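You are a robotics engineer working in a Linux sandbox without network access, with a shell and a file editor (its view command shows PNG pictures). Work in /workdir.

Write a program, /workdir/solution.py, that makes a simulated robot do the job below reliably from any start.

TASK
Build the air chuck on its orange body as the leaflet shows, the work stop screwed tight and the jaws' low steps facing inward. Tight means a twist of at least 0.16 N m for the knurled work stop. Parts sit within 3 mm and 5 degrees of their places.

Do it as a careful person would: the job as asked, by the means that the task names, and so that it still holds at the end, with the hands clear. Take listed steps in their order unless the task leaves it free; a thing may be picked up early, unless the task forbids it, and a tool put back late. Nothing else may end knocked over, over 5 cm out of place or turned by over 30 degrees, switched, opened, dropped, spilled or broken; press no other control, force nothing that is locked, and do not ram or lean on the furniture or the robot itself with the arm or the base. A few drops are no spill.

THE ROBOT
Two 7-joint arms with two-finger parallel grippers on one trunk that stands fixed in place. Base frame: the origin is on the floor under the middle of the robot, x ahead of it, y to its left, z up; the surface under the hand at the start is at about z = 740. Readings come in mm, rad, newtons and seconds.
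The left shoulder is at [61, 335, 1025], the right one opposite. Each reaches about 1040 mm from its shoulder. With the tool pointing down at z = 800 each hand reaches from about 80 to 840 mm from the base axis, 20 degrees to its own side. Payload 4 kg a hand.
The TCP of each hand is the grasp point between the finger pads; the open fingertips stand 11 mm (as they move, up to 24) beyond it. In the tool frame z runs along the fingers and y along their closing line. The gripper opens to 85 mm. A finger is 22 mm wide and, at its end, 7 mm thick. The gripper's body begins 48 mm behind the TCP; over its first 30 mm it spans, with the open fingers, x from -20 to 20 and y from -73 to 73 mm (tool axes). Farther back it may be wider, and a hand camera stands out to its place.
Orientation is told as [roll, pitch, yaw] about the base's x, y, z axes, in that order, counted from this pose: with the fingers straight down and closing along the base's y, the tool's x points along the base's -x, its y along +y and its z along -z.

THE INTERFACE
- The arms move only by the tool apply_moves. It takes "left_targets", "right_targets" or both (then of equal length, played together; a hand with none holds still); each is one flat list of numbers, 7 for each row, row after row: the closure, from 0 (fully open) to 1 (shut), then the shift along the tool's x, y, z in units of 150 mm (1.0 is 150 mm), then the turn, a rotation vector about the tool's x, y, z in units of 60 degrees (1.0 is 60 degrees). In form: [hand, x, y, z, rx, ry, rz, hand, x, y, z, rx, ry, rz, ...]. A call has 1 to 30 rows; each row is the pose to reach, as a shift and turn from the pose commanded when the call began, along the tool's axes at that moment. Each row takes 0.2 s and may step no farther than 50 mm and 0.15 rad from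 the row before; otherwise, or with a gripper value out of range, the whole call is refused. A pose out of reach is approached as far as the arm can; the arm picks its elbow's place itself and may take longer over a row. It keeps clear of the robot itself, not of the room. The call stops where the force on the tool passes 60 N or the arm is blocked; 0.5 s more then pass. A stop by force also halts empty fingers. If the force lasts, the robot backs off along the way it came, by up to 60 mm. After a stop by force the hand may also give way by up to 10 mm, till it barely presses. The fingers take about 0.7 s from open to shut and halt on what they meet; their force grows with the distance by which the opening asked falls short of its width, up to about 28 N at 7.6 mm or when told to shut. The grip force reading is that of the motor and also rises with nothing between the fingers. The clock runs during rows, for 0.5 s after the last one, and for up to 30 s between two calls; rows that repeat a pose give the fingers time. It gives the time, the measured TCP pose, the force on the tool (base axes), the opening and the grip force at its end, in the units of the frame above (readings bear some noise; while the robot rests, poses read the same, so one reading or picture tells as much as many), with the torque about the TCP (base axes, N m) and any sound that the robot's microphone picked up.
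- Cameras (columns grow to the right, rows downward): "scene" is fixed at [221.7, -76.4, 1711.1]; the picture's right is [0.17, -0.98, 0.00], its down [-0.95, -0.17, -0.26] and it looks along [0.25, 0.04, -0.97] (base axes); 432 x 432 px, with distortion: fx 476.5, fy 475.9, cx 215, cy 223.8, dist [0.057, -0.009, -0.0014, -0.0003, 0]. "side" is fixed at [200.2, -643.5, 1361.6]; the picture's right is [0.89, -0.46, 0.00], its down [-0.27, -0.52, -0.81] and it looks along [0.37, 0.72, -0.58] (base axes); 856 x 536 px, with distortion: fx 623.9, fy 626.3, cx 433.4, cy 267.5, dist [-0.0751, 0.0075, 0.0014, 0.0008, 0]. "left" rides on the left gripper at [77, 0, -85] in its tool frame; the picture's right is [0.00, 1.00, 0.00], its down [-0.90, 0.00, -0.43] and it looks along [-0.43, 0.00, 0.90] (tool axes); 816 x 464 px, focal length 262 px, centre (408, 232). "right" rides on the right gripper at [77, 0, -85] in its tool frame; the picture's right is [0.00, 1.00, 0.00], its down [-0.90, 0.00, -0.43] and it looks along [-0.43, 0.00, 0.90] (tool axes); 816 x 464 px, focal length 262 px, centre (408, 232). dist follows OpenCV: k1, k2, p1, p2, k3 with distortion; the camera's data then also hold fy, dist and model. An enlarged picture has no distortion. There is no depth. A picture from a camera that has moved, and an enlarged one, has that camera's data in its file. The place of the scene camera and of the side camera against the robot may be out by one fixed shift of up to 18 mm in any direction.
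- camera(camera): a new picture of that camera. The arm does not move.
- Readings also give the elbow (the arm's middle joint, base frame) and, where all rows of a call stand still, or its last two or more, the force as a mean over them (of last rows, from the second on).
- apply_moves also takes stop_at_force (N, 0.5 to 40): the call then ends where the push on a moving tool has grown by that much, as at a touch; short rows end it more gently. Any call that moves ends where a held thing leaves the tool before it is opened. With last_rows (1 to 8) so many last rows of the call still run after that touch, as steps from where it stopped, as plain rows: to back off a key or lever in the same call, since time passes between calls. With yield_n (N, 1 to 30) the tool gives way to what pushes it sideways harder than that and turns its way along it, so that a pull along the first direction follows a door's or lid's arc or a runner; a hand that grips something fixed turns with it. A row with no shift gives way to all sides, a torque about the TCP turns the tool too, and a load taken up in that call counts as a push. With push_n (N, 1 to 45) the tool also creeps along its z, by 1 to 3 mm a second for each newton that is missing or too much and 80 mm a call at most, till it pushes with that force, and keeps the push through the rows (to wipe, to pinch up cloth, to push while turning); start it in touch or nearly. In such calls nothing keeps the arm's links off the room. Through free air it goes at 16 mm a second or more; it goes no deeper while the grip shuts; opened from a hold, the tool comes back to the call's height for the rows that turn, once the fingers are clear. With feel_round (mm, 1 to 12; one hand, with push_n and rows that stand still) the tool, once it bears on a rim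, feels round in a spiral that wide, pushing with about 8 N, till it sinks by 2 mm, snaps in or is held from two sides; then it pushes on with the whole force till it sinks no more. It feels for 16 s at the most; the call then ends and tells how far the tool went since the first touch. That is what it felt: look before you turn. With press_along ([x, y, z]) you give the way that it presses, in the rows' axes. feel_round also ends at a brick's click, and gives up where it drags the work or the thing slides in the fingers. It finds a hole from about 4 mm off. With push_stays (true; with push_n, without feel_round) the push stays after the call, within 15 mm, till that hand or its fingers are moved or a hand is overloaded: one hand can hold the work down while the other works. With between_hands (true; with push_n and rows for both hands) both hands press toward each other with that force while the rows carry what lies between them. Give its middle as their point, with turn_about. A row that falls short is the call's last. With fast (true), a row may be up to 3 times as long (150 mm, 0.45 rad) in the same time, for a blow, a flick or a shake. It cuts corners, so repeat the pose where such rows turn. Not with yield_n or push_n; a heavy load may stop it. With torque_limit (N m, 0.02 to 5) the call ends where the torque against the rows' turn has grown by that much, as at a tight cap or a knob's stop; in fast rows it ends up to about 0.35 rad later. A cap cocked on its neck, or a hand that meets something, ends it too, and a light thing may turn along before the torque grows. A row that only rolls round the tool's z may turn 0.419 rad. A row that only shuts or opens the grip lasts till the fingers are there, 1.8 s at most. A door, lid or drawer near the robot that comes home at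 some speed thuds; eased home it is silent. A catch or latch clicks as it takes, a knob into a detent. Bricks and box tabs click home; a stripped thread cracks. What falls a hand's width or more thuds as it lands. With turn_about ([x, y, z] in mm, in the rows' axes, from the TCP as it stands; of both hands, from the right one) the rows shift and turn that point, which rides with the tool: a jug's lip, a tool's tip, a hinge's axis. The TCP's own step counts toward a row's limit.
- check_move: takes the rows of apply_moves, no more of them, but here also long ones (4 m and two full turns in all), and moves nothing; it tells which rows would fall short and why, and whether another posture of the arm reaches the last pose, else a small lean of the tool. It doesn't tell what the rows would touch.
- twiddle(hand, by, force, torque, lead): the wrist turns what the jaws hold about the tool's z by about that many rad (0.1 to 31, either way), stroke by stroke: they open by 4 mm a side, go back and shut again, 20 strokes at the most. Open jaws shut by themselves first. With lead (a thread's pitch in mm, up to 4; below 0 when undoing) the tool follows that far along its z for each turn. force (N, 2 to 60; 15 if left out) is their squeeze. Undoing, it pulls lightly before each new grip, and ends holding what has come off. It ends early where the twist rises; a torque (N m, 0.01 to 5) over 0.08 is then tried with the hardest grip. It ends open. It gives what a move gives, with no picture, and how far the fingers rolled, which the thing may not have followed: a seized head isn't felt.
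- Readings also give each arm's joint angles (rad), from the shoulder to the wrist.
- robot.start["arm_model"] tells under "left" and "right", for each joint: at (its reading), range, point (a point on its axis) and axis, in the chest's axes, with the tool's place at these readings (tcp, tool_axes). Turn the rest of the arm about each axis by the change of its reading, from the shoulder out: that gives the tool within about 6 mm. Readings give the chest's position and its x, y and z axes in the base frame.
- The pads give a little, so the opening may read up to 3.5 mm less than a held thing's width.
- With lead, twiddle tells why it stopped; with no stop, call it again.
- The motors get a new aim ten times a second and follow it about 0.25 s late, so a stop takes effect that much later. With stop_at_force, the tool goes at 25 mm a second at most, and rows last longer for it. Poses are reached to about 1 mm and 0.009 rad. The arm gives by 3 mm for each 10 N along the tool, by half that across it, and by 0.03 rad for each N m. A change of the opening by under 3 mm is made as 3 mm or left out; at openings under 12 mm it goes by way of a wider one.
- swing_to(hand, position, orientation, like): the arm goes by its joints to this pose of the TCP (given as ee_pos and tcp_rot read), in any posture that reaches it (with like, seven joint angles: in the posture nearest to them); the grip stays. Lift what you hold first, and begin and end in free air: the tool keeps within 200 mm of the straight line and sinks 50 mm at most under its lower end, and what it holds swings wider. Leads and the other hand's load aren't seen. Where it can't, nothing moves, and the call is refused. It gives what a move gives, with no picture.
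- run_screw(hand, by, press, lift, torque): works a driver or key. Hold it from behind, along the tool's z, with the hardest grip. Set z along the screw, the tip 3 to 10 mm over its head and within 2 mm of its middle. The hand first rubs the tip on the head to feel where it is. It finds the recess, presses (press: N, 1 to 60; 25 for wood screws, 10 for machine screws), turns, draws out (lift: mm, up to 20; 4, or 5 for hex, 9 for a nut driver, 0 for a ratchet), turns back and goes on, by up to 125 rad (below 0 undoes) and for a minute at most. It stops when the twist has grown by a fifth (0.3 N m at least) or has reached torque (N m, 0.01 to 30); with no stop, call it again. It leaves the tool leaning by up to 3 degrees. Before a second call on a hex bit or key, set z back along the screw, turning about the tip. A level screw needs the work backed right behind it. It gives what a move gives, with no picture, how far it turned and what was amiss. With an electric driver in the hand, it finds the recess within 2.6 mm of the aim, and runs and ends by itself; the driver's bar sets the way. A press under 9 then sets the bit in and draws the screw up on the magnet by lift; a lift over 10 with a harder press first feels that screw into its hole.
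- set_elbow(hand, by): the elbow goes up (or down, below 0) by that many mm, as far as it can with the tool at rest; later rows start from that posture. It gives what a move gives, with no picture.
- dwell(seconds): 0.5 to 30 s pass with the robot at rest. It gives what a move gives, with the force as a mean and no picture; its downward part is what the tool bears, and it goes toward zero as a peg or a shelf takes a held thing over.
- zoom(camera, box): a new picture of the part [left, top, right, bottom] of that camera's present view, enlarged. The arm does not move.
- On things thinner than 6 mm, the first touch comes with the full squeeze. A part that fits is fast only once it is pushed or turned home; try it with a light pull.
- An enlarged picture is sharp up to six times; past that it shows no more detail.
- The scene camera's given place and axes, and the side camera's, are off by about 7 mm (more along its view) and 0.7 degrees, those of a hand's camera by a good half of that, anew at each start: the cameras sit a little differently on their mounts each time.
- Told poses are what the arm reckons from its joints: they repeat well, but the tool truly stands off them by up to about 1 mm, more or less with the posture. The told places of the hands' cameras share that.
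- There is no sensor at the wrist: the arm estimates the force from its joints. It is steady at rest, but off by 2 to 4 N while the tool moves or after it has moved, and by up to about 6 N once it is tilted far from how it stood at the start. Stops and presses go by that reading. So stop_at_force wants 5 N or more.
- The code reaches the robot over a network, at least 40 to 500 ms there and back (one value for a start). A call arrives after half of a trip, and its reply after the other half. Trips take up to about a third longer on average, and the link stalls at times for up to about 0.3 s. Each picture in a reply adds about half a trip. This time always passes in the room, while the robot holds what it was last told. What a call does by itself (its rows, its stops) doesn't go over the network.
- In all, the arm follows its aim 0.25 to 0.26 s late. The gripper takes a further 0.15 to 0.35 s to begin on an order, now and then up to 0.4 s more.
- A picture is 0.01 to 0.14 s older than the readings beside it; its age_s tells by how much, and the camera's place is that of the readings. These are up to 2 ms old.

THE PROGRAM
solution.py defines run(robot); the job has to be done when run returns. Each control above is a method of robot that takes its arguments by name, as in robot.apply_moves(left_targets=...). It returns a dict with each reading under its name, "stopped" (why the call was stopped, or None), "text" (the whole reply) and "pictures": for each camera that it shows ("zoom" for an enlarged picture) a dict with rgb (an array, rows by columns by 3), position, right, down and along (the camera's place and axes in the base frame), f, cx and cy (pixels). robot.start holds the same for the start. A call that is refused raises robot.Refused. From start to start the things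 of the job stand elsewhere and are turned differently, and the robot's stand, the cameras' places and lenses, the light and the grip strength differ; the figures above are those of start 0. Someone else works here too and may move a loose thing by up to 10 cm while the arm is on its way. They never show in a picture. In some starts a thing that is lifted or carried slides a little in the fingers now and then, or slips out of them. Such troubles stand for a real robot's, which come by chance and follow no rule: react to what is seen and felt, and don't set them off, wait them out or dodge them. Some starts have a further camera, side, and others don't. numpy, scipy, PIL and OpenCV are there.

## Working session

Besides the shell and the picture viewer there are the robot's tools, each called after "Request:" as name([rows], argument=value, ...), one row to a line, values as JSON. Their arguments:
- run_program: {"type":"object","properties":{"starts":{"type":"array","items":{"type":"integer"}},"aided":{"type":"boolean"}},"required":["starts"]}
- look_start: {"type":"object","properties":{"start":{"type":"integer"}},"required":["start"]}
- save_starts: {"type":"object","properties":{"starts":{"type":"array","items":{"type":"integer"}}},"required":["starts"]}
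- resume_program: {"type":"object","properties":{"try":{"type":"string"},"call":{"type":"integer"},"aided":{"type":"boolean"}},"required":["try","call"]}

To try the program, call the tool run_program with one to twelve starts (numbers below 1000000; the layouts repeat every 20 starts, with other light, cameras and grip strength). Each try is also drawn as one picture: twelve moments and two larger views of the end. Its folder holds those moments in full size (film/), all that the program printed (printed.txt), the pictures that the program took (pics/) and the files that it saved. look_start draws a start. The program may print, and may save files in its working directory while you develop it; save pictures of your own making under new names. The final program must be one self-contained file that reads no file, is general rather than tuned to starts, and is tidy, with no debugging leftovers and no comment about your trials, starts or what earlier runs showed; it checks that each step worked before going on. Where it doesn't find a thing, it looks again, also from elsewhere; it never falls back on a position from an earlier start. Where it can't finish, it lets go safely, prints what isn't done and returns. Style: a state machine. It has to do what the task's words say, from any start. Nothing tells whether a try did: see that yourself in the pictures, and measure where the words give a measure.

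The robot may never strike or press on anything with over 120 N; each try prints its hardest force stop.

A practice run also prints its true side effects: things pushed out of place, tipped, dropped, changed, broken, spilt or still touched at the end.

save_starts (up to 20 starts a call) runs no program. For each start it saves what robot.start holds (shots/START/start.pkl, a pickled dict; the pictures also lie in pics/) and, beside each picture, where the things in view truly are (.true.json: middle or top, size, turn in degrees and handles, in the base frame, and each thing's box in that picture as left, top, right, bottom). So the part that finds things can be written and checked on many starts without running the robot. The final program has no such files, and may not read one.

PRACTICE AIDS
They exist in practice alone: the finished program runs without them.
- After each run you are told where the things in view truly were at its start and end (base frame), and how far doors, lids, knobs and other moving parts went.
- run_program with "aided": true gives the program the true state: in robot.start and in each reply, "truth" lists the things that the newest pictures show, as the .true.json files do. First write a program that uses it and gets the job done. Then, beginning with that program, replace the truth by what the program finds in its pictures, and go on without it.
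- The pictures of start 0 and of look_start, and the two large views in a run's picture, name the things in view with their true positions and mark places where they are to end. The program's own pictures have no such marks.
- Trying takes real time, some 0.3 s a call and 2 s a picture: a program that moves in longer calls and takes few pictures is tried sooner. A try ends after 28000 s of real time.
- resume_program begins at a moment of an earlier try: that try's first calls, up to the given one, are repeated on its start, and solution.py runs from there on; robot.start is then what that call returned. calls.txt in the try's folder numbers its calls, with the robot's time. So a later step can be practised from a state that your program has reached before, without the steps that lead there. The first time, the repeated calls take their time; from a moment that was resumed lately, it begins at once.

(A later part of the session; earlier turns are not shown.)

```bash
cd /workdir && cat src/c_vision.py
```

```text
# ------------------------------------------------------------------------------------ vision

@dataclass
class Fit:
    """A shape at a pose, and the share of its edges that a picture bears out."""
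    shape: Shape
    pose: np.ndarray
    score: float = 0.0

    @property
    def middle(self):
        return apply(self.pose, self.shape.middle)

    @property
    def points(self):
        return apply(self.pose, self.shape.points)

    def distance(self, points, limit=20.0):
        """How near any of the points comes, up to the limit."""
        near = points[np.linalg.norm(points - self.middle, axis=1) < self.shape.radius + limit]
        return self.shape.distance(apply(inverse(self.pose), near)).min(initial=limit)


class View:
    """A picture from a known camera pose (x right, y down, z along the view)."""

    def __init__(self, picture, camera, hand=(), known=()):
        self.rgb, self.f = picture["rgb"], picture["f"]
        self.centre = np.array([picture["cx"], picture["cy"]]) - 0.5
        self.size = np.array(self.rgb.shape[1::-1])
        self.camera, self.eye = camera, camera[:3, 3]
        self.known, self.screens = list(known), [*hand, *known]     # these may hide what is looked for
        self.blurs, self.maps = {}, {}

    @cached_property
    def tones(self):
        return 16 * np.sqrt(self.rgb.astype(np.float32) + 8)

    def project(self, points):
        local = (points - self.eye) @ self.camera[:3, :3]
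        return self.f * local[..., :2] / np.maximum(local[..., 2:], 1) + self.centre

    def scale(self, point):
        """Pixels for a millimetre at that point."""
        return self.f / max((point - self.eye) @ self.camera[:3, 2], 1)

    def on_level(self, pixels, z):
        """Where the rays of these pixels meet a level plane."""
        flat = (np.asarray(pixels) - self.centre) / self.f
        rays = flat @ self.camera[:3, :2].T + self.camera[:3, 2]
        return self.eye + rays * (z - self.eye[2]) / np.minimum(rays[..., 2:], -1e-3)

    def inside(self, pixels):
        return ((pixels > 3) & (pixels < self.size - 4)).all(-1)

    def hidden(self, points, screens, margin=0.0):
        """Which points lie behind any of the screens."""
        result = np.zeros(len(points), bool)
        for screen in screens:
            undo = inverse(screen.pose)
            local, eye = apply(undo, points), apply(undo, self.eye)
            for prism in screen.shape.solids:
                result |= prism.hides(local, eye, margin)
        return result

    def blurred(self, sigma):
        """The smoothed picture, and the slope that its grain alone gives."""
        if sigma not in self.blurs:
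            image = cv2.GaussianBlur(self.tones, (0, 0), sigma)
            grain = np.median(np.linalg.norm(image[::4, 2::4] - image[::4, :-2:4], axis=2)) / 2
            self.blurs[sigma] = image, grain
        return self.blurs[sigma]

    def seen_edges(self, shape, frame, thin=1, screened=True):
        """World points, pixels and picture normals of the edges in sight, and their share of all."""
        edges = shape.edges(apply(inverse(frame), self.eye), thin)
        points, tangents = apply(frame, edges[:, :3]), edges[:, 3:] @ frame[:3, :3].T
        pixels = self.project(points)
        along = self.project(points + 0.1 * tangents) - pixels
        length = np.linalg.norm(along, axis=1)
        keep = length > 0.02 * self.scale(points.mean(0))
        total = max(keep.sum(), 1)
        keep &= self.inside(pixels) & ~self.hidden(points, self.screens if screened else ())
        return points[keep], pixels[keep], unit(along[keep])[:, ::-1] * (-1, 1), keep.sum() / total

    def find_edges(self, pixels, normals, span, sigma):
        """For each pixel, the step along its normal to the likeliest edge, and a weight for it."""
        image, grain = self.blurred(sigma)
        steps = np.arange(-span - 1, span + 1.01, 0.5)
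        tangents = normals[:, ::-1] * (1, -1) * max(1.0, sigma)
        profile = 0
        for aside in (-1.5, 0, 1.5):
            where = ((pixels + aside * tangents)[:, None] + normals[:, None] * steps[:, None]).astype(np.float32)
            profile = profile + cv2.remap(image, where[..., 0], where[..., 1], cv2.INTER_LINEAR,
                                          borderMode=cv2.BORDER_REPLICATE) / 3
        slope = np.linalg.norm(profile[:, 2:] - profile[:, :-2], axis=2)
        before, here, after = slope[:, :-2], slope[:, 1:-1], slope[:, 2:]
        floor = max(2.5 * grain, 0.8 / sigma)
        peaks = (here >= before) & (here > after) & (here > np.maximum(floor, 0.1 * slope.max(1, keepdims=True)))
        merit = peaks * np.sqrt(here) * np.exp(-0.5 * (steps[2:-2] / (0.45 * span)) ** 2)
        best = np.arange(len(pixels)), merit.argmax(1)
        bend = np.minimum(before[best] - 2 * here[best] + after[best], -1e-6)
        step = steps[2:-2][best[1]] + np.clip(0.25 * (before[best] - after[best]) / bend, -0.25, 0.25)
        return step, (merit[best] > 0) * np.minimum(1, here[best] / (3 * floor))

    def refine(self, shape, start, spread, pivot=None, slack=1.5, anchor=None):
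        """Fits a shape that is within slack of the start.  The spread tells how far it may be
        turned about, and shifted along, the axes of the pivot from the anchor."""
        anchor = start if anchor is None else anchor
        pivot = pose(apply(anchor, shape.middle)) if pivot is None else pivot
        relative = inverse(pivot) @ start @ inverse(anchor) @ pivot
        change, frame = np.r_[turn_of(relative), relative[:3, 3]], start
        stiffness = np.diag(1 / np.square(spread))
        scale = self.scale(apply(start, shape.middle))
        widest = max(3.0, slack * scale)
        spans = [max(2.0, widest * 0.68 ** k) for k in range(int(np.log(widest / 2) / 0.38) + 3)]
        for span in spans:
            points, pixels, normals, _ = self.seen_edges(shape, frame, 2 if span > 4 else 1)
            if len(points) < 12:
                return Fit(shape, frame)
            step, weight = self.find_edges(pixels, normals, round(span), max(0.6, round(span / 3) / 2))
            local = (points - self.eye) @ self.camera[:3, :3]
            pull = np.c_[normals, -(normals * local[:, :2]).sum(1) / local[:, 2]] * self.f / local[:, 2:]
            pull = pull @ self.camera[:3, :3].T
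            jacobian = np.hstack([np.cross(points - apply(pivot, change[3:]), pull) @ pivot[:3, :3],
                                  pull @ pivot[:3, :3]])
            move = np.zeros(6)
            for tolerance in span * np.array([0.8, 0.5, 0.3, 0.25, 0.25]):
                trust = weight / (1 + ((step - jacobian @ move) / tolerance) ** 2) ** 2 / (4 * tolerance ** 2)
                move = np.linalg.solve(jacobian.T @ (trust[:, None] * jacobian) + stiffness,
                                       jacobian.T @ (trust * step) - stiffness @ change)
            change = change + move
            frame = pivot @ pose(change[3:], change[:3]) @ inverse(pivot) @ anchor
        return Fit(shape, frame, self.score(shape, frame))

    def confirm(self, shape, starts, spread, pivot=None):
        """Fits a shape from one start after another, till the picture bears it out well."""
        fits = []
        for start in starts:
            fits.append(self.refine(shape, start, spread, pivot, slack=2.5))
            if fits[-1].score > 0.72:
                break
        return max(fits, key=lambda fit: fit.score)

    def score(self, shape, frame):
        """The share of the shape's edges in sight that the picture shows."""
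        points, pixels, normals, share = self.seen_edges(shape, frame)
        if len(points) < 12:
            return 0.0
        step, weight = self.find_edges(pixels, normals, 2, 0.6)
        return float(np.mean((abs(step) < 1.0) * np.minimum(1, 2 * weight))) * min(1, share / 0.25)

    def evidence(self, fit):
        """The length of a fit's edges that the picture shows, less a half of those that it lacks."""
        return (1.5 * fit.score - 0.5) * len(self.seen_edges(fit.shape, fit.pose)[0]) * fit.shape.spacing

    def edge_cells(self, pixels, normals, shrink):
        """Direction, row and column of edges in the edge maps."""
        cells = np.clip(np.round((pixels + 0.5) / shrink - 0.5).astype(int), 0, self.size // shrink - 1)
        return np.round(np.arctan2(normals[:, 1], normals[:, 0]) / (np.pi / 8)).astype(int) % 8, cells[:, 1], cells[:, 0]

    def edge_maps(self, shrink):
        """The shrunken picture's edge strength in eight directions, without the known things' edges."""
        if shrink not in self.maps:
            small = cv2.resize(cv2.GaussianBlur(self.tones, (0, 0), 0.6 * shrink), None, fx=1 / shrink,
                               fy=1 / shrink, interpolation=cv2.INTER_LINEAR)
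            dx, dy = cv2.Sobel(small, -1, 1, 0) / 8, cv2.Sobel(small, -1, 0, 1) / 8
            strength = np.sqrt((dx ** 2 + dy ** 2).sum(2)) + 1e-3
            strong = strength / (strength + 5) * strength / cv2.dilate(strength, np.ones((3, 3)))
            maps = np.stack([
                cv2.GaussianBlur(strong * (np.linalg.norm(dx * np.cos(a) + dy * np.sin(a), axis=2) / strength) ** 6,
                                 (0, 0), 0.8) for a in np.arange(8) * np.pi / 8])
            known = np.zeros(maps.shape, bool)
            for thing in self.known:
                _, pixels, normals, _ = self.seen_edges(thing.shape, thing.pose, screened=False)
                known[self.edge_cells(pixels, normals, shrink)] = True
            self.maps[shrink] = maps * ~maximum_filter(known, (3, 5, 5), mode=("wrap", "constant", "constant"))
        return self.maps[shrink]

    def slide(self, shape, frame, reach):
        """Slides a guess over its level, up to reach, to where its edges agree best with the picture."""
        middle = apply(frame, shape.middle)
        scale = self.scale(middle)
        shrink = max(1, round(scale * min(shape.radius / 28, 1.4)))
        _, pixels, normals, share = self.seen_edges(shape, frame, 3)
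        if share < 0.2:
            return Fit(shape, frame)
        count = int(np.ceil(reach * scale / shrink))
        padded = np.pad(self.edge_maps(shrink), ((0, 0), (count, count), (count, count)))
        windows = np.lib.stride_tricks.sliding_window_view(padded, (2 * count + 1,) * 2, axis=(1, 2))
        votes = windows[self.edge_cells(pixels, normals, shrink)].mean(0)
        row, column = np.unravel_index(votes.argmax(), votes.shape)
        moved = self.on_level(self.project(middle) + shrink * (np.array([column, row]) - count), middle[2])
        return Fit(shape, shifted(frame, moved - middle), float(votes.max()))

    def search(self, shape, guesses, reach, spread, keep=3):
        """The fits that grow from the likeliest of the guessed poses, the best first."""
        slid = sorted((self.slide(shape, guess, reach) for guess in guesses), key=lambda fit: -fit.score)
        fits = [self.refine(shape, fit.pose, spread, slack=max(2.5, shape.radius / 14)) for fit in slid[:keep]]
        return sorted(fits, key=self.evidence, reverse=True)

    def strange_spots(self, middle, radius):
        """The places round a point, on its level, that show the most edges which no known thing has."""
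        shrink = max(1, round(self.scale(middle)))
        edges = self.edge_maps(shrink).max(0)
        cells = np.moveaxis(np.indices(edges.shape)[::-1], 0, -1)
        points = self.on_level(shrink * (cells + 0.5) - 0.5, middle[2])
        near = np.linalg.norm(points - middle, axis=2) < radius
        near[near] = ~self.hidden(points[near], self.screens[:1], 4)
        density = cv2.GaussianBlur(edges ** 2 * near, (0, 0), 9 * self.scale(middle) / shrink)
        return [point for point, _ in islice(peaks(density, points, density.max() / 3, lambda _: 32), 3)]


def peaks(values, points, least, gap):
    """Yields the points and values of a map's peaks, the highest first, each gap(value) from the next."""
    values = values.copy()
    while values.max() > least:
        cell = np.unravel_index(values.argmax(), values.shape)
        yield points[cell], float(values[cell])
        values[np.linalg.norm(points - points[cell], axis=2) < gap(values[cell])] = 0


class TableMap:
    """A view redrawn from straight above."""
    CELL = 2.5
    XS, YS = np.arange(150, 920, CELL), np.arange(-620, 620, CELL)

    def __init__(self, view, table, height):
        self.view = view
        self.points = np.stack(np.meshgrid(self.XS, self.YS, table + height, indexing="ij"), -1)[:, :, 0]
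        pixels = view.project(self.points).astype(np.float32)
        self.feet = view.on_level(pixels, table)
        self.seen = view.inside(pixels) & (unit(view.eye - self.points)[..., 2] > 0.6)
        self.seen &= ~self.behind(view.screens, self.seen, 3)
        self.tones = np.log(cv2.remap(view.rgb, pixels[..., 0], pixels[..., 1], cv2.INTER_LINEAR) + np.float32(12))

    @classmethod
    def cells(cls, points):
        """The rows and columns of the cells under the points."""
        return tuple(np.clip(np.round((points[..., axis] - ticks[0]) / cls.CELL).astype(int), 0, len(ticks) - 1)
                     for axis, ticks in enumerate((cls.XS, cls.YS)))

    @classmethod
    def depth(cls, cells):
        """How far each cell lies within the marked ones."""
        return cls.CELL * cv2.distanceTransform(cells.astype(np.uint8), cv2.DIST_L2, 5)

    def behind(self, screens, cells, margin):
        result = np.zeros_like(cells)
        result[cells] = self.view.hidden(self.feet[cells], screens, margin)
        return result

    def orange_spots(self):
        red, green, blue = np.moveaxis(self.tones, 2, 0)
        orange = cv2.GaussianBlur(np.clip(np.minimum(red - blue, 4 * (red - green)) - 0.5, 0, 0.8) * self.seen, (0, 0), 14)
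        return [point for point, _ in islice(peaks(orange, self.points, 0.06, lambda _: 130), 3)]

    def patches(self, cells, least):
        """The connected patches of the marked cells that are at least that large."""
        _, labels, figures, _ = cv2.connectedComponentsWithStats(cells.astype(np.uint8), connectivity=4)
        areas = figures[1:, cv2.CC_STAT_AREA] * self.CELL ** 2
        return [labels == label + 1 for label in np.flatnonzero(areas > least)]

    def bare(self, middle):
        """The bare table: wide, smooth patches of the colour that is commonest round the middle."""
        def alike(difference, hue, shade):
            brightness = difference.mean(-1, keepdims=True)
            return (np.linalg.norm(difference - brightness, axis=-1) < hue) & (abs(brightness[..., 0]) < shade)

        tones = cv2.GaussianBlur(self.tones, (0, 0), 0.8)
        slope = np.linalg.norm(cv2.morphologyEx(tones, cv2.MORPH_GRADIENT, np.ones((3, 3))), axis=2)
        smooth = self.patches(self.seen & (slope < 0.06 + 2 * np.median(slope[self.seen])), 3000)
        near = np.linalg.norm(self.points - middle, axis=2) < 300
        if not smooth:
            return np.zeros_like(near)
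        colour = np.median(tones[max(smooth, key=lambda patch: (patch & near).sum())], axis=0)
        core = np.any([patch for patch in smooth if alike(np.median(tones[patch], axis=0) - colour, 0.13, 0.35)], axis=0)
        weight = core.astype(np.float32)
        local = cv2.blur(tones * weight[..., None], (25, 25)) / (cv2.blur(weight, (25, 25))[..., None] + 1e-6)
        return np.any(self.patches(core | self.seen & alike(self.tones - local, 0.09, 0.25), 1500), axis=0)

    def plain(self, bare, known):
        """The cells that show the bare table or a known thing."""
        return bare | self.behind(known, ~bare, 4)

    def blots(self, plain):
        """Middles and radii of the other patches, as far as they are of a part's size."""
        cells = self.seen & ~plain & (self.depth(self.depth(~plain) < 68) > 72)
        found = []
        for point, radius in peaks(cv2.GaussianBlur(self.depth(cells), (0, 0), 0.8), self.points, 6.3, lambda r: r + 14):
            ring = self.seen & (abs(np.linalg.norm(self.points - point, axis=2) - radius - 16) < 4)
            if plain[ring].sum() > 0.5 * ring.sum():
                found.append((point, radius))
        return found
```

```bash
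cd /workdir && cat src/d_arm.py
```

```text
# -------------------------------------------------------------------------------------- arms

class Fault(Exception):
    """A step did not work."""


DOWN = np.diag([-1.0, 1, -1, 1])        # turns an upright pose into a tool that points down
OPEN, SHUT = 85.0, 0.0


def pointing_down(x, y, z, yaw=0.0):
    return upright(x, y, z, yaw) @ DOWN


def slant_of(tool):
    return tilt_of(tool @ DOWN)


def backed(tool, by):
    return tool @ pose((0, 0, -by))


def told_pose(picture):
    result = pose(picture["position"])
    result[:3, :3] = Rotation.from_matrix(np.c_[picture["right"], picture["down"], picture["along"]]).as_matrix()
    return result


class Arm:
    """One arm with its gripper and its camera."""
    WRIST = (0, 0, -310)                # the wrist's middle in the tool frame
    NEAREST, FARTHEST = 265, 716        # its distance from the shoulder

    def __init__(self, robot, name):
        self.robot, self.name, start = robot, name, robot.start
        self.side = 1 if name == "left" else -1
        self.shoulder = np.add(start["chest position"], start["arm_model"][name]["point"][1])
        self.asked = OPEN
        self.read(start)
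        self.lens = start["pictures"][name]
        self.told_mount = inverse(self.tool) @ told_pose(self.lens)
        self.mount = self.told_mount

    def read(self, reply):
        self.stopped, self.opening = reply["stopped"], reply[self.name + "_grip_width"]
        self.tool = pose(reply[self.name + "_ee_pos"])
        self.tool[:3, :3] = Rotation.from_euler("xyz", reply[self.name + "_tcp_rot"]).as_matrix() @ DOWN[:3, :3]
        self.commanded = self.tool.copy()
        rough = self.bearing(self.tool) + self.side * (2.65 - reply[self.name + "_joint angles"][6]) / 0.87
        self.yaw = rough + wrap(yaw_of(self.tool @ DOWN) - rough)       # counts the wrist's full turns

    @property
    def position(self):
        return self.tool[:3, 3]

    # reach

    def bearing(self, tool):
        x, y, _ = apply(tool, self.WRIST) - self.shoulder
        return np.arctan2(y, x)

    def stretch(self, tool):
        return norm(apply(tool, self.WRIST) - self.shoulder)

    def twist(self, tool):
        """How far the wrist is wound from where the camera faces the shoulder: 0 to a full turn."""
        return (self.side * (yaw_of(tool @ DOWN) - self.bearing(tool)) + 0.1) % TAU - 0.1

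    def wound(self, point, twist):
        """The tool pointing down at a point with that twist of the wrist."""
        return pointing_down(*point, self.bearing(pointing_down(*point)) + self.side * twist)

    def reaches(self, tool):
        return self.NEAREST <= self.stretch(tool) <= self.FARTHEST

    def strain(self, tool):
        """What speaks against a pose: full stretch, a slant (most of all in the arm's plane), the wrist's stops."""
        slant, twist = slant_of(tool), self.twist(tool)
        along = (spin(-self.bearing(tool)) @ tool)[0, 2]
        return (max(0, self.stretch(tool) - 680) / 20 + 4 * slant + 6 * along ** 2
                + 8 * max(0, 0.25 + slant - twist, twist - 5.9 + slant))

    def leaning(self, tool):
        """The pose, leaned about the TCP as far as it takes to bring the wrist within reach."""
        axis = unit(np.cross(tool[:3, 3] - self.shoulder, (0, 0, 1)))
        way = 1 if self.stretch(tool) > self.FARTHEST else -1
        leaned = (turned(tool, way * angle * axis, tool[:3, 3]) for angle in np.arange(0, 0.5, 0.005))
        return next(filter(self.reaches, leaned), tool)

    # motion

    def path(self, *targets, step=35.0, turn=0.12):
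        """Poses along straight lines through the targets, turning the way that the wrist can go."""
        def coordinates(tool, yaw):
            return np.r_[tool[:3, 3], lean_of(tool @ DOWN), yaw + wrap(yaw_of(tool @ DOWN) - yaw)]

        way = [coordinates(self.commanded, self.yaw)]
        for target in targets:
            end = coordinates(target, way[-1][6])
            twist = self.side * (end[6] - self.bearing(target))
            if not -0.25 < twist < TAU - 0.05 and abs(end[6] - way[-1][6]) > 0.05:
                end[6] += self.side * (self.twist(target) - twist)
            change = end - way[-1]
            count = int(np.ceil(max(norm(change[:3]) / step, norm(change[3:]) / turn, 1)))
            way += list(np.linspace(way[-1], end, count + 1)[1:])
        return [pose(at[:3], at[3:6]) @ pointing_down(0, 0, 0, at[6]) for at in way[1:]]

    def rows(self, poses):
        steps = [inverse(self.commanded) @ target for target in poses]
        rows = [(1 - self.asked / OPEN, *step[:3, 3] / 150, *turn_of(step) / (np.pi / 3)) for step in steps]
        return {self.name + "_targets": np.ravel(rows).tolist()}

    def can_pass(self, *targets):
        """Asks the robot whether its joints allow a way through the targets."""
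        try:
            reply = self.robot.check_move(**self.rows(self.path(*targets, step=400, turn=0.8)))
        except self.robot.Refused:
            return False
        return "fall short" not in reply["text"]

    def send(self, poses, **options):
        """Moves through the poses in one call.  True if nothing stopped the arm on its way."""
        reply = self.robot.apply_moves(**self.rows(poses), **options)
        self.read(reply)
        arrived = not self.stopped and "out of reach" not in reply["text"] and close(self.tool, poses[-1], 8, 0.05)
        if arrived:
            self.commanded = between(poses[-1], self.tool, 0.25)
        return arrived

    def follow(self, poses, **options):
        for first in range(0, len(poses), 20):
            stage = poses[first:first + 20]
            if not self.send(stage + 2 * stage[-1:], **options):
                raise Fault(f"the {self.name} arm stopped short: {self.stopped or 'out of reach'}")

    def go(self, target, step=35.0, **options):
        self.follow(self.path(target, step=step), **options)

    def rise_to(self, z):
        if self.position[2] < z - 2:
            way = self.path(raised(self.commanded, z - self.commanded[2, 3]), step=20)
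            self.follow([self.leaning(tool) for tool in way])

    def set_fingers(self, opening):
        self.asked = float(np.clip(opening, SHUT, OPEN))
        self.send([self.commanded])

    def twiddle(self, by, **options):
        self.read(self.robot.twiddle(hand=self.name, by=by, force=20, **options))
        self.asked = self.opening

    # sight

    def view(self, picture, known=()):
        self.tool[:3, :3] = told_pose(picture)[:3, :3] @ self.told_mount[:3, :3].T
        return View(picture, self.tool @ self.mount, [Fit(gripper(self.opening), self.tool.copy())], known)

    def look(self):
        return self.view(self.robot.camera(camera=self.name)["pictures"][self.name])

    def zoom(self, point, radius, known=()):
        """An enlarged view of what lies within that radius of a point."""
        whole = View(self.lens, self.tool @ self.mount)
        half = whole.size / 2 * np.clip(2 * radius * whole.scale(point) / whole.size[1], 1 / 6, 1)
        middle = np.clip(whole.project(point), half, whole.size - half)
        box = [int(round(edge)) for edge in (*(middle - half), *(middle + half))]
        return self.view(self.robot.zoom(camera=self.name, box=box)["pictures"]["zoom"], known)

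    def calibrate(self):
        """Finds where the camera truly sits from the look of the open fingers."""
        pads = finger_pads(self.opening - 0.2)
        view = self.zoom(apply(self.tool, pads.middle), 42)
        view.screens = []
        sight = unit(apply(self.tool, pads.middle) - view.eye)
        guesses = [shifted(self.tool, depth * sight) for depth in np.arange(-16, 17, 4)]
        fit = view.search(pads, guesses, 14, (0.005, 0.005, 0.005, 10, 10, 10), keep=4)[0]
        if fit.score < 0.6:
            raise Fault(f"the {self.name} camera does not show the fingers clearly")
        self.mount = shifted(self.mount, pads.middle - apply(inverse(self.tool) @ fit.pose, pads.middle))
```

```bash
cd /workdir && cat src/e_plan.py
```

```text
# ---------------------------------------------------------------------------------- planning

@dataclass
class Kind:
    """A kind of part and how it is put in.  Heights on the chuck count from the table."""
    shape: Shape
    width: float        # between the pads
    tips: float         # fingertips above the part's foot
    grips: int          # ways round in which the fingers take it
    seats: list         # in the body's frame
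    entry: float        # height of the part's foot where it meets the chuck
    hover: float        # height of the part's foot for the last look


def jaw_seats(radius, height):
    return [spin(k * TAU / 3) @ pose((radius, 0, height)) for k in range(3)]


KINDS = [Kind(PISTON, 20, 19.5, 12, [upright(0, 0, 30)], 77.3, 92),
         Kind(MASTER_JAW, 14, 18.5, 2, jaw_seats(JAW_CIRCLE, 30), 46, 62),
         Kind(COVER, 33.8, 15.5, 6, [upright(0, 0, 46)], 67, 92),
         Kind(WORK_STOP, 32, 3.5, 12, [upright(0, 0, 70)], 77.3, 92),
         Kind(TOP_JAW, 18, 9, 2, jaw_seats(JAW_CIRCLE + 3, 60), 68, 96)]


class Bench:
    """What is known of the table and the things on it."""

    def __init__(self):
        self.table = 740.0
        self.body = None
        self.loose = []
        self.seated = {}            # (index of the kind, index of the seat): fit
        self.plain = np.zeros((len(TableMap.XS), len(TableMap.YS)), bool)       # seen to hold nothing unknown

    @property
    def step(self):
        """The index of the first kind that still has a free seat."""
        return next((step for step in range(len(KINDS)) if self.free_seats(step)), None)

    @property
    def kind(self):
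        return KINDS[self.step]

    def free_seats(self, step):
        return [seat for seat in range(len(KINDS[step].seats)) if (step, seat) not in self.seated]

    def chuck(self):
        return [self.body, *self.seated.values()] if self.body else []

    def things(self, but=None):
        return [thing for thing in self.chuck() + self.loose if thing is not but]

    def missing(self):
        """The shapes of which fewer are known than the chuck still needs."""
        return [kind.shape for step, kind in enumerate(KINDS)
                if sum(part.shape is kind.shape for part in self.loose) < len(self.free_seats(step))]

    def forget(self, point, radius):
        self.loose = [part for part in self.loose if norm((part.middle - point)[:2]) > radius]

    def standing(self, part):
        return tilt_of(part.pose) < 0.05 and part.pose[2, 3] < self.table + 5

    def on_chuck(self, part):
        return np.linalg.norm((part.points - self.body.middle)[:, :2], axis=1).min() < BODY.solids[1].hx

    def room(self, points, but=None):
        """How near the points come to any thing."""
        return min(thing.distance(points) for thing in self.things(but))

    def bears(self, part):
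        """Whether a part so placed rests on the table or the chuck, and sinks into neither."""
        gap = min(part.points[:, 2].min() - self.table, *[thing.distance(part.points) for thing in self.chuck()])
        return abs(gap) < 4

    def skyline(self, points):
        """How high anything may stand under each of the points."""
        heights = np.full(len(points), self.table + 40)
        for thing in self.things():
            over = np.linalg.norm(points[:, :2] - thing.middle[:2], axis=1) < thing.shape.radius + 12
            heights[over] = np.maximum(heights[over], thing.points[:, 2].max())
        return heights


@dataclass
class Move:
    """Taking one part with one hand, to a seat or (seat None) to a spot on the table."""
    arm: Arm
    part: Fit
    grip: np.ndarray            # the tool in the part's frame
    width: float                # between the pads
    margin: float               # room for each finger
    cost: float
    goal: np.ndarray = None
    seat: int = None
    tries: int = 0

    @property
    def grasp(self):
        return self.part.pose @ self.grip

    @property
    def held(self):
        return Fit(self.part.shape, self.arm.tool @ inverse(self.grip))

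    def holds(self):
        return self.arm.asked == SHUT and -5 < self.arm.opening - self.width < 2.5

    def above_goal(self, height):
        return self.goal @ pose((0, 0, height)) @ self.grip if self.seat is not None else raised(self.goal @ self.grip, height)

    def gap(self):
        """How far the held part is above its goal."""
        return self.held.pose[2, 3] - self.goal[2, 3]


class Planner:
    """Finds and ranks the ways to bring a part nearer to its seat."""
    STEEPEST = 0.95             # slant of the tool

    def __init__(self, bench, arms):
        self.bench, self.arms = bench, arms
        self.unknown, self.inland = TableMap.depth(~bench.plain), TableMap.depth(bench.plain)

    def moves(self, parts):
        """Yields moves straight to a seat first, then those that stand a part up or bring it within reach."""
        yield from sorted((move for part in parts for move in self.seatings(part)), key=lambda move: move.cost)
        pickups = sorted((found for part in parts for found in self.regrips(part)), key=lambda found: found[0].cost)
        for pickup, quarters in islice(pickups, 60):
            yield from islice(self.set_downs(pickup, quarters), 2)

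    def judge(self, arm, tool, width, part, lift=45):
        """The cost of a pose of the hand, infinite if it can't be taken, and the room round the hand."""
        if slant_of(tool) > self.STEEPEST or not (arm.reaches(tool) and arm.reaches(raised(tool, lift))):
            return np.inf, 0
        points = apply(tool, hand_points(round(width)))
        heights = points[:, 2] - self.bench.table
        room = self.bench.room(points, but=part) if heights.min() > 1.5 else 0
        overhang = max(0, (self.unknown[TableMap.cells(points)] - 0.4 * heights).max())
        return (0.5 * max(0, 12 - room) + overhang / 3 + arm.strain(tool) if room > 1 else np.inf), room

    def pickups(self, part, grip, width):
        for arm in self.arms:
            cost, room = self.judge(arm, part.pose @ grip, width, part)
            if cost < np.inf:
                yield Move(arm, part, grip, width, float(np.clip(room / 2, 2, 6)), cost)

    def carriage(self, move, goal):
        """The cost of the way from where the part is to its goal."""
        return 0.25 * abs(move.arm.twist(goal @ move.grip) - move.arm.twist(move.grasp)) + norm((goal - move.part.pose)[:2, 3]) / 300

    def seatings(self, part):
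        bench, kind = self.bench, self.bench.kind
        goals = [(seat, bench.body.pose @ kind.seats[seat] @ spin(turn)) for seat in bench.free_seats(bench.step)
                 for turn in np.arange(0, TAU - 0.01, kind.shape.period or TAU / 12)]
        goals = [(seat, goal) for seat, goal in goals if in_seat(part, goal, kind)] or goals
        for turn in np.arange(kind.grips) * TAU / kind.grips:
            grip = pointing_down(0, 0, kind.tips + tip_reach(kind.width), turn)
            for move, (seat, goal) in product(self.pickups(part, grip, kind.width), goals):
                cost, _ = self.judge(move.arm, goal @ grip, kind.width, part, bench.table + kind.hover + 8 - goal[2, 3])
                if cost < np.inf:
                    yield replace(move, goal=goal, seat=seat, cost=move.cost + cost + self.carriage(move, goal))

    @staticmethod
    def faces(part):
        """Yields the pairs of faces that the pads can take: their middle, their distance and points all over one."""
        level = np.arctan2(part.pose[2, 1], part.pose[2, 0])
        for prism in part.shape.solids:
            if prism.hy is None:
                sides = [(level + k * TAU / 12, prism.hx, 4) for k in range(12)]
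            else:
                sides = [(k * QUARTER, *[(prism.hy, prism.hx), (prism.hx, prism.hy)][k % 2]) for k in range(4)]
            rise = (prism.z1 - prism.z0) / 2
            for turn, half, breadth in sides:
                site = prism.frame @ upright(0, 0, prism.z0 + rise, turn)
                if 6 < half < 30 and abs((part.pose @ site)[2, 1]) < 0.75:
                    face = list(product(np.arange(0.5 - breadth, breadth), [0], np.arange(0.5 - rise, rise)))
                    yield site, 2 * half, apply(site, face)

    @staticmethod
    def attitude(grip, quarters):
        """The part tipped by so many quarter turns about the closing line, which lies level."""
        return pitch(-quarters * QUARTER) @ spin(-np.arctan2(-grip[0, 1], grip[1, 1]))

    def regrips(self, part):
        """Yields pickups, each with the quarter turns from upright in which it can set the part down."""
        shape = part.shape
        for (site, width, face), angle in product(self.faces(part), np.arange(-24, 24) * TAU / 48):
            if slant_of(part.pose @ site @ pitch(angle) @ DOWN) > self.STEEPEST:
                continue
            tip, best = tip_reach(width), {}
            for depth, aside in product((10, 6, 2, -2), (0, -5, 5)):
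                grip = site @ pitch(angle) @ DOWN @ pose((aside, 0, depth - tip))
                x, _, z = apply(inverse(grip), face).T
                area = np.sum((abs(x) < 10) & (z < tip - 1))
                hand = apply(grip, hand_points(round(width + 3)))
                if area < 45 or Fit(shape, np.eye(4)).distance(hand) < 0.9:
                    continue
                for move, quarters in product(self.pickups(part, grip, width), range(-2, 3)):
                    slant = abs(angle - quarters * QUARTER)
                    lowest = apply(shape.resting(self.attitude(grip, quarters), np.zeros(3)), hand)[:, 2].min()
                    cost = move.cost + 100 * abs(quarters) + 4 * slant + 600 / area + 6 / max(lowest, 1)
                    key = move.arm, quarters
                    if slant < self.STEEPEST and lowest > 1.5 and (key not in best or cost < best[key].cost):
                        best[key] = replace(move, cost=cost)
            yield from ((move, quarters) for (_, quarters), move in best.items())

    def clear_spots(self, part, arms):
        """The roomiest spots on the table that the arms reach with ease."""
        bench = self.bench
        spots = np.stack(np.meshgrid(TableMap.XS[::6], TableMap.YS[::6], bench.table, indexing="ij"), -1)[:, :, 0]
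        gaps = np.min([np.linalg.norm(spots - thing.middle, axis=2) - thing.shape.radius for thing in bench.things(part)]
                      + [self.inland[::6, ::6]], axis=0) - part.shape.radius
        merit = np.minimum(gaps, 90) + 200 - np.linalg.norm(spots - (part.middle + bench.body.middle) / 2, axis=2) / 8
        for arm in arms:
            merit -= np.maximum(0, abs(np.linalg.norm((spots - arm.shoulder)[..., :2], axis=2) - 490) - 130)
        return [spot for spot, _ in islice(peaks(merit * (gaps > 8), spots, 0, lambda _: 45), 8)]

    def set_downs(self, move, quarters):
        """The ways to set a held part on the table, the best first for the hand that takes it next."""
        shape, attitude = move.part.shape, self.attitude(move.grip, quarters)
        taker = move.arm if quarters else min(self.arms, key=lambda arm: norm(arm.shoulder - self.bench.body.middle))
        slant = -np.sign(quarters) * QUARTER / 2
        found = []
        for spot, yaw in product(self.clear_spots(move.part, (move.arm, taker)), np.arange(16) * TAU / 16):
            goal = shape.resting(spin(yaw) @ attitude, spot)
            cost, _ = self.judge(move.arm, goal @ move.grip, move.width, move.part)
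            if cost < np.inf:
                retake = upright(*spot[:2], spot[2] + 20, yaw) @ pitch(slant) @ backed(DOWN, tip_reach(move.width))
                later = min(self.judge(taker, retake @ spin(turn), move.width, move.part)[0] for turn in (0, np.pi))
                found.append(replace(move, goal=goal, seat=None, cost=cost + min(later, 60) + self.carriage(move, goal)))
        return sorted(found, key=lambda move: move.cost)


def in_seat(part, goal, kind):
    """Whether a part stands in that seat, or straight above it on what leads into it."""
    miss = inverse(goal) @ kind.shape.aligned(part.pose, goal)
    lead = kind.entry - kind.seats[0][2, 3]
    return norm(miss[:2, 3]) < 2.5 and miss[2, 3] < lead + 2 and tilt_of(miss) < 0.07 and abs(yaw_of(miss)) < 0.07
```

```bash
cd /workdir && sed -n 1,330p src/f_job.py
```

```text
# --------------------------------------------------------------------------------------- job

THREAD_PITCH = 1.25
TIGHTENING = (0.3, 0.25, 0.21)      # N m, the lower ones where the fingers slip; the task asks for 0.16
SEEN = 0.55                         # share of its edges by which a thing counts as seen
PATIENCE = 30                       # setbacks before the job is given up
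RESTING_TILTS = np.radians((0, 90, 104, 154, 180))
ALL_TILTS = np.radians(np.arange(0, 181, 15))
STANDING = (0.005, 0.005, 0.3, 15, 15, 2)       # how far a fit may turn and shift from its guess
LYING = (0.15, 0.15, 0.3, 15, 15, 8)


class Job:
    """The state machine: each state is a method that returns the next one, or raises a Fault."""

    def __init__(self, robot):
        self.robot = robot
        self.arms = [Arm(robot, "left"), Arm(robot, "right")]
        self.bench = Bench()
        self.body_seen_by = {}
        self.move = None
        self.setbacks = 0
        self.stalls, self.tight = 0, False          # of the work stop

    def run(self):
        state = self.calibrate
        while state:
            if self.setbacks > PATIENCE:
                state = self.give_up
            try:
                state = state()
            except (Fault, self.robot.Refused) as fault:
                print(f"Setback in {state.__name__}: {fault}")
                self.setbacks += 1
                state = self.recover

    # getting about

    def make_way_for(self, arm):
        """Takes the other hand up and aside."""
        other = self.arms[arm is self.arms[0]]
        rest = np.array([400, other.side * 400, self.bench.table + 290])
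        if norm(other.position - rest) > 60:
            other.rise_to(self.bench.table + 180)
            other.go(other.wound(rest, np.clip(other.twist(other.tool), 0.5, 3.5)), 45)

    def travel(self, arm, target, load=None):
        """Up, across and down, no higher than it takes to clear what stands on the table."""
        self.make_way_for(arm)
        points = hand_points(round(max(arm.asked, arm.opening)))
        if load:
            points = np.vstack([points, apply(inverse(arm.tool), load.points)])
        way = [arm.commanded, *arm.path(target)]
        levels = np.array([tool[2, 3] + max(0, (self.bench.skyline(hand) + 12 - hand[:, 2]).max())
                           for tool, hand in ((tool, apply(tool, points)) for tool in way)])
        apart = abs(np.arange(len(way)) - np.arange(len(way))[:, None])
        levels = (levels - 28 * np.maximum(apart - 1, 0)).max(1)
        arm.rise_to(levels[0])
        arm.follow([arm.leaning(raised(tool, level - tool[2, 3])) for tool, level in zip(way[1:], levels[1:])])
        if levels[-1] > target[2, 3] + 1:
            arm.go(target, 10, stop_at_force=10)

    def overlook(self, arm, x, y, twist=0.5):
        self.travel(arm, arm.leaning(arm.wound((x, y, self.bench.table + 310), twist)))

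    def vantages(self):
        """Yields hands that overlook the table, each time from another place."""
        for arm in sorted(self.arms, key=lambda arm: abs(arm.position[1])):
            if arm.position[2] > self.bench.table + 250:
                yield arm
        for x, y, twist in ((590, 150, 0.4), (420, 170, 0.4), (560, 340, 0.5), (480, 20, 1.4), (400, 360, 0.1), (620, 230, 2.5)):
            for arm in self.arms[::-1]:
                self.overlook(arm, x, arm.side * y, twist)
                yield arm

    # finding parts

    def identify(self, arm, spot, standing, fallen):
        """Notes the part at a spot: one of the shapes that may stand there, or of those that may lie there anyhow."""
        def search(shape, tilts, step, spread):
            guesses = [shape.resting(attitude, spot) for attitude in shape.attitudes(tilts, step)]
            return filter(bench.bears, view.search(shape, guesses, 22, spread, keep=min(3 + len(guesses) // 25, 30)))

        bench = self.bench
        view = arm.zoom(spot + (0, 0, 15), max(shape.radius for shape in standing + fallen) + 24, bench.chuck())
        fits = [fit for shape in standing for fit in search(shape, [0], QUARTER, STANDING)]
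        for tilts, step in ((RESTING_TILTS, QUARTER), (ALL_TILTS, 0.3)):
            fits += [fit for shape in fallen for fit in search(shape, tilts, step, LYING)]
            best = max(fits, key=view.evidence, default=None)
            if best and best.score > 0.75:
                break
        if best and best.score > SEEN and all(norm(best.middle - part.middle) > 8 for part in bench.seated.values()
                                              if part.shape is best.shape):
            bench.loose = [part for part in bench.loose if norm(part.middle - best.middle) > 14] + [best]

    def search_table(self, arm):
        bench, chart = self.bench, TableMap(arm.look(), self.bench.table, 15)
        bare = chart.bare(bench.body.middle)
        blots = chart.blots(chart.plain(bare, bench.things()))
        for spot, radius in sorted(blots, key=lambda blot: norm(blot[0] - bench.body.middle)):
            foot = chart.view.on_level(chart.view.project(spot), bench.table)
            if bench.missing() and not chart.view.hidden(foot[None], bench.loose, 4)[0]:
                shapes = [COVER] if radius > 30 else [PISTON, MASTER_JAW, WORK_STOP, TOP_JAW]
                fallen = [shape for shape in shapes if self.setbacks and shape in bench.missing()]
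                self.identify(arm, np.r_[spot[:2], bench.table], shapes, fallen)
        bench.plain |= chart.plain(bare, bench.things())

    def search_chuck(self, arm):
        """Looks for a part that has come to lie on the chuck or against it."""
        bench = self.bench
        top = bench.body.pose[:3, 3] + (0, 0, 48)
        for spot in arm.zoom(top, 115, bench.things()).strange_spots(top + (0, 0, 15), 100):
            if bench.kind.shape in bench.missing():
                self.identify(arm, spot - (0, 0, 15), [], [bench.kind.shape])

    # states: getting ready

    def calibrate(self):
        for arm in self.arms:
            if arm.mount is arm.told_mount:
                if self.setbacks:
                    self.overlook(arm, 380 + 50 * (self.setbacks % 4), arm.side * 200)
                arm.calibrate()
        return self.find_body

    def find_body(self):
        bench = self.bench
        for arm in self.vantages():
            for spot in TableMap(arm.look(), bench.table, 40).orange_spots():
                view = arm.zoom(spot, BODY.radius + 45)
                guesses = [upright(*spot[:2], bench.table, turn) for turn in BODY.turns(0.2)]
                fit = view.search(BODY, guesses, 45, (*STANDING[:5], 10))[0]
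                if fit.score > 0.7:
                    bench.body, bench.table = fit, fit.pose[2, 3]
                    return self.survey
        raise Fault("the orange body is not to be seen")

    def survey(self):
        """Looks over the table till every part that is still needed has been seen."""
        bench = self.bench
        for arm in self.vantages():
            self.search_table(arm)
            if self.body_seen_by and bench.kind.shape in bench.missing() and norm((arm.position - bench.body.middle)[:2]) < 220:
                self.search_chuck(arm)
            if not bench.missing():
                break
        if not any(part.shape is bench.kind.shape for part in bench.loose):
            self.setbacks += PATIENCE // 4
            raise Fault(f"no {bench.kind.shape.name} is to be seen")
        return self.choose

    def level(self):
        """Looks at the body from two sides: the lean that turns with the hand is the camera's."""
        bench, sights = self.bench, []
        arm = next(arm for arm in self.arms if arm not in self.body_seen_by)
        for twist in (0.5, 0.5 + np.pi):
            self.travel(arm, arm.leaning(arm.wound(bench.body.middle + (0, 0, 115), twist) @ pose((-20, 0, 0))))
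            view = arm.zoom(bench.body.middle, 80)
            fit = view.search(BODY, [bench.body.pose], 10, (0.03, 0.03, 0.05, 8, 8, 8))[0]
            if fit.score < 0.45:
                raise Fault(f"the {arm.name} camera does not show the body clearly")
            sights.append((arm.tool.copy(), inverse(view.camera) @ fit.pose, lean_of(fit.pose)))
        (first, _, lean), (_, _, opposite) = sights
        arm.mount = turned(arm.mount, (opposite - lean) / 2 @ first[:3, :3], finger_pads(OPEN).middle)
        self.body_seen_by[arm] = between(*(tool @ arm.mount @ seen for tool, seen, _ in sights), 0.5)
        bench.body, bench.table = Fit(BODY, self.body_seen_by[arm]), self.body_seen_by[arm][2, 3]
        return self.choose

    def choose(self):
        """Decides which part to take next, with which hand, and where to."""
        bench = self.bench
        if len(self.body_seen_by) < len(self.arms):
            return self.level
        if bench.step is None:
            return self.inspect
        parts = [part for part in bench.loose if part.shape is bench.kind.shape]
        if not parts:
            return self.survey
        moves = Planner(bench, self.arms).moves(list(filter(bench.on_chuck, parts)) or parts)
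        self.move = next(filter(self.possible, moves), None)
        if not self.move:
            bench.loose = [part for part in bench.loose if part.shape is not bench.kind.shape]
            self.setbacks += PATIENCE // 4
            raise Fault(f"no {bench.kind.shape.name} can be taken where it lies")
        self.setbacks += self.move.seat is None
        return self.pick

    def possible(self, move):
        """Slanted poses can run a joint to its end, so the robot is asked about them."""
        grasp, place = move.grasp, move.goal @ move.grip
        if max(slant_of(grasp), slant_of(place)) < 0.1:
            return True
        self.make_way_for(move.arm)
        return move.arm.can_pass(backed(grasp, 50), grasp, raised(grasp, 60), raised(place, 60), place, backed(place, 50))

    # states: handling a part

    def clear_of(self, part, tool):
        """The tool drawn back along its fingers till their tips are above the part."""
        top = max(part.points[:, 2].max(), self.bench.table + 40)
        return backed(tool, min((top + 14 - tool[2, 3]) / -tool[2, 2] + tip_reach(0), 65))

    def pick(self):
        """Looks at the part from close above, and takes it."""
        move, bench, arm, shape = self.move, self.bench, self.move.arm, self.move.part.shape
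        arm.asked = move.width + 2 * move.margin
        above = pointing_down(*move.grasp[:3, 3], yaw_of(move.grasp @ DOWN))
        self.travel(arm, arm.leaning(self.clear_of(move.part, above)))
        bench.forget(move.part.middle, 1)
        view = arm.zoom(move.part.middle, shape.radius + 8, bench.chuck())
        fit = view.search(shape, [move.part.pose], 12, STANDING if bench.standing(move.part) else LYING)[0]
        if fit.score < SEEN:
            raise Fault(f"the {shape.name} is no longer where it was")
        move.part = Fit(shape, shape.aligned(fit.pose, move.part.pose))
        arm.go(self.clear_of(move.part, move.grasp), stop_at_force=15)
        arm.go(move.grasp, 5, stop_at_force=8)
        arm.set_fingers(SHUT)
        self.check_hold()
        if move.seat is not None and in_seat(move.part, move.goal, bench.kind):
            move.goal = shape.aligned(move.goal, move.part.pose)
            return self.screw if shape is WORK_STOP else self.insert
        return self.carry

    def check_hold(self):
        if not self.move.holds():
            raise Fault(f"the fingers do not hold the {self.move.part.shape.name}")

    def carry(self):
        move = self.move
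        height = 25 if move.seat is None else self.bench.table + self.bench.kind.hover - move.goal[2, 3]
        self.travel(move.arm, move.above_goal(height), move.held)
        self.check_hold()
        return self.set_down if move.seat is None else self.aim

    def measure_hold(self):
        """Finds how the part sits between the pads, where it may have slid or swung."""
        move, arm, shape = self.move, self.move.arm, self.move.part.shape
        view = arm.zoom(move.held.middle, shape.radius + 8)
        pads = arm.tool @ pose((0, 0, tip_reach(move.width) - 6))
        starts = (pads @ pose((0, 0, slide), (0, swing, 0)) @ inverse(pads) @ move.held.pose
                  for swing, slide in product((0, -0.2, 0.2), (0, 3, 6)))
        fit = view.confirm(shape, starts, (0.01, 0.1, 0.02, 3, 0.5, 3), pads)
        if fit.score > SEEN:
            move.grip = inverse(fit.pose) @ arm.tool
        return fit.score > SEEN

    def set_down(self):
        move = self.move
        self.measure_hold()
        move.arm.go(move.above_goal(12))
        move.arm.send(move.arm.path(move.above_goal(-1.5), step=3), stop_at_force=6)
        self.check_hold()
        self.let_go()
        self.bench.loose.append(Fit(move.part.shape, move.goal))
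        self.move = None
        return self.choose

    def aim(self):
        """Measures the part in the fingers and the chuck below it with the same camera, and lines them up."""
        move, bench, arm, kind = self.move, self.bench, self.move.arm, self.bench.kind
        if not self.measure_hold():
            raise Fault(f"the {kind.shape.name} is not to be seen in the fingers")
        view = arm.zoom(bench.body.middle, 75, [move.held, *bench.seated.values()])
        body = view.refine(BODY, self.body_seen_by[arm], (0.002, 0.002, 0.002, 0.7, 0.7, 0.4), slack=2)
        move.goal = kind.shape.aligned(body.pose @ kind.seats[move.seat], move.held.pose)
        if bench.room(apply(move.above_goal(0), hand_points(round(move.width)))) < 0:
            raise Fault(f"the {kind.shape.name} sits askew in the fingers")
        arm.go(move.above_goal(move.gap() - 2))
        arm.go(move.above_goal(kind.entry - kind.seats[move.seat][2, 3] + 3), 5, stop_at_force=8)
        return self.insert

    def insert(self):
        """Lowers the part into its seat, or the work stop onto its stud."""
        move, kind = self.move, self.bench.kind
        depth = kind.entry - kind.seats[move.seat][2, 3] if kind.shape is WORK_STOP else 0
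        way = move.arm.path(move.above_goal(depth - 2), step=2.5)
        move.arm.send(way + 2 * way[-1:], stop_at_force=10)
        self.check_hold()
        if move.gap() > depth + 1.2:
            raise Fault(f"the {kind.shape.name} does not go in")
        return self.screw if kind.shape is WORK_STOP else self.release

    def screw(self):
        """Turns the work stop down as far as one call goes; takes it off again if it will not run."""
        move = self.move
        if self.stalls >= 2 and move.gap() > 1.5:
            self.stalls = 0
            move.arm.twiddle(-31.0, lead=-THREAD_PITCH)
            move.arm.set_fingers(SHUT)
            return self.carry
        move.part = move.held
        move.arm.twiddle(25.0, torque=TIGHTENING[min(self.stalls, 2)], lead=THREAD_PITCH)
        self.tight = "torque asked for" in (move.arm.stopped or "")
        return self.release

    def let_go(self):
        move, arm = self.move, self.move.arm
        arm.set_fingers(max(arm.opening, move.width + 6))
        arm.go(self.clear_of(Fit(move.part.shape, move.goal), arm.commanded), 10)

    def release(self):
        self.let_go()
        return self.check

    def see_seated(self, arm, shape, seat, known):
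        """The part as it is seen in its seat, or some way above it."""
        view = arm.zoom(apply(seat, shape.middle), shape.radius + 8, known)
        starts = (raised(seat, height) for height in (0, 2.5, 5, 7.5))
        fit = view.confirm(shape, starts, (0.05, 0.05, 0.05, 2, 2, 2))
        if fit.score < SEEN:
            raise Fault(f"the {shape.name} is not to be seen in its place")
        return fit

    def check(self):
        """Looks whether the part is home.  If it is not, it counts as loose where it stands."""
        move, bench, shape = self.move, self.bench, self.move.part.shape
        fit = self.see_seated(move.arm, shape, move.goal, bench.chuck())
        if close(shape.aligned(fit.pose, move.goal), move.goal, 1.8, 0.06) and (self.tight or shape is not WORK_STOP):
            bench.seated[bench.step, move.seat] = Fit(shape, move.goal)
        else:
            stalled = shape is not WORK_STOP or fit.pose[2, 3] > move.part.pose[2, 3] - 0.8
            self.stalls += stalled and shape is WORK_STOP
            self.setbacks += stalled
            bench.loose.append(fit)
        self.move = None
        return self.choose

    # states: trouble, and the end
```

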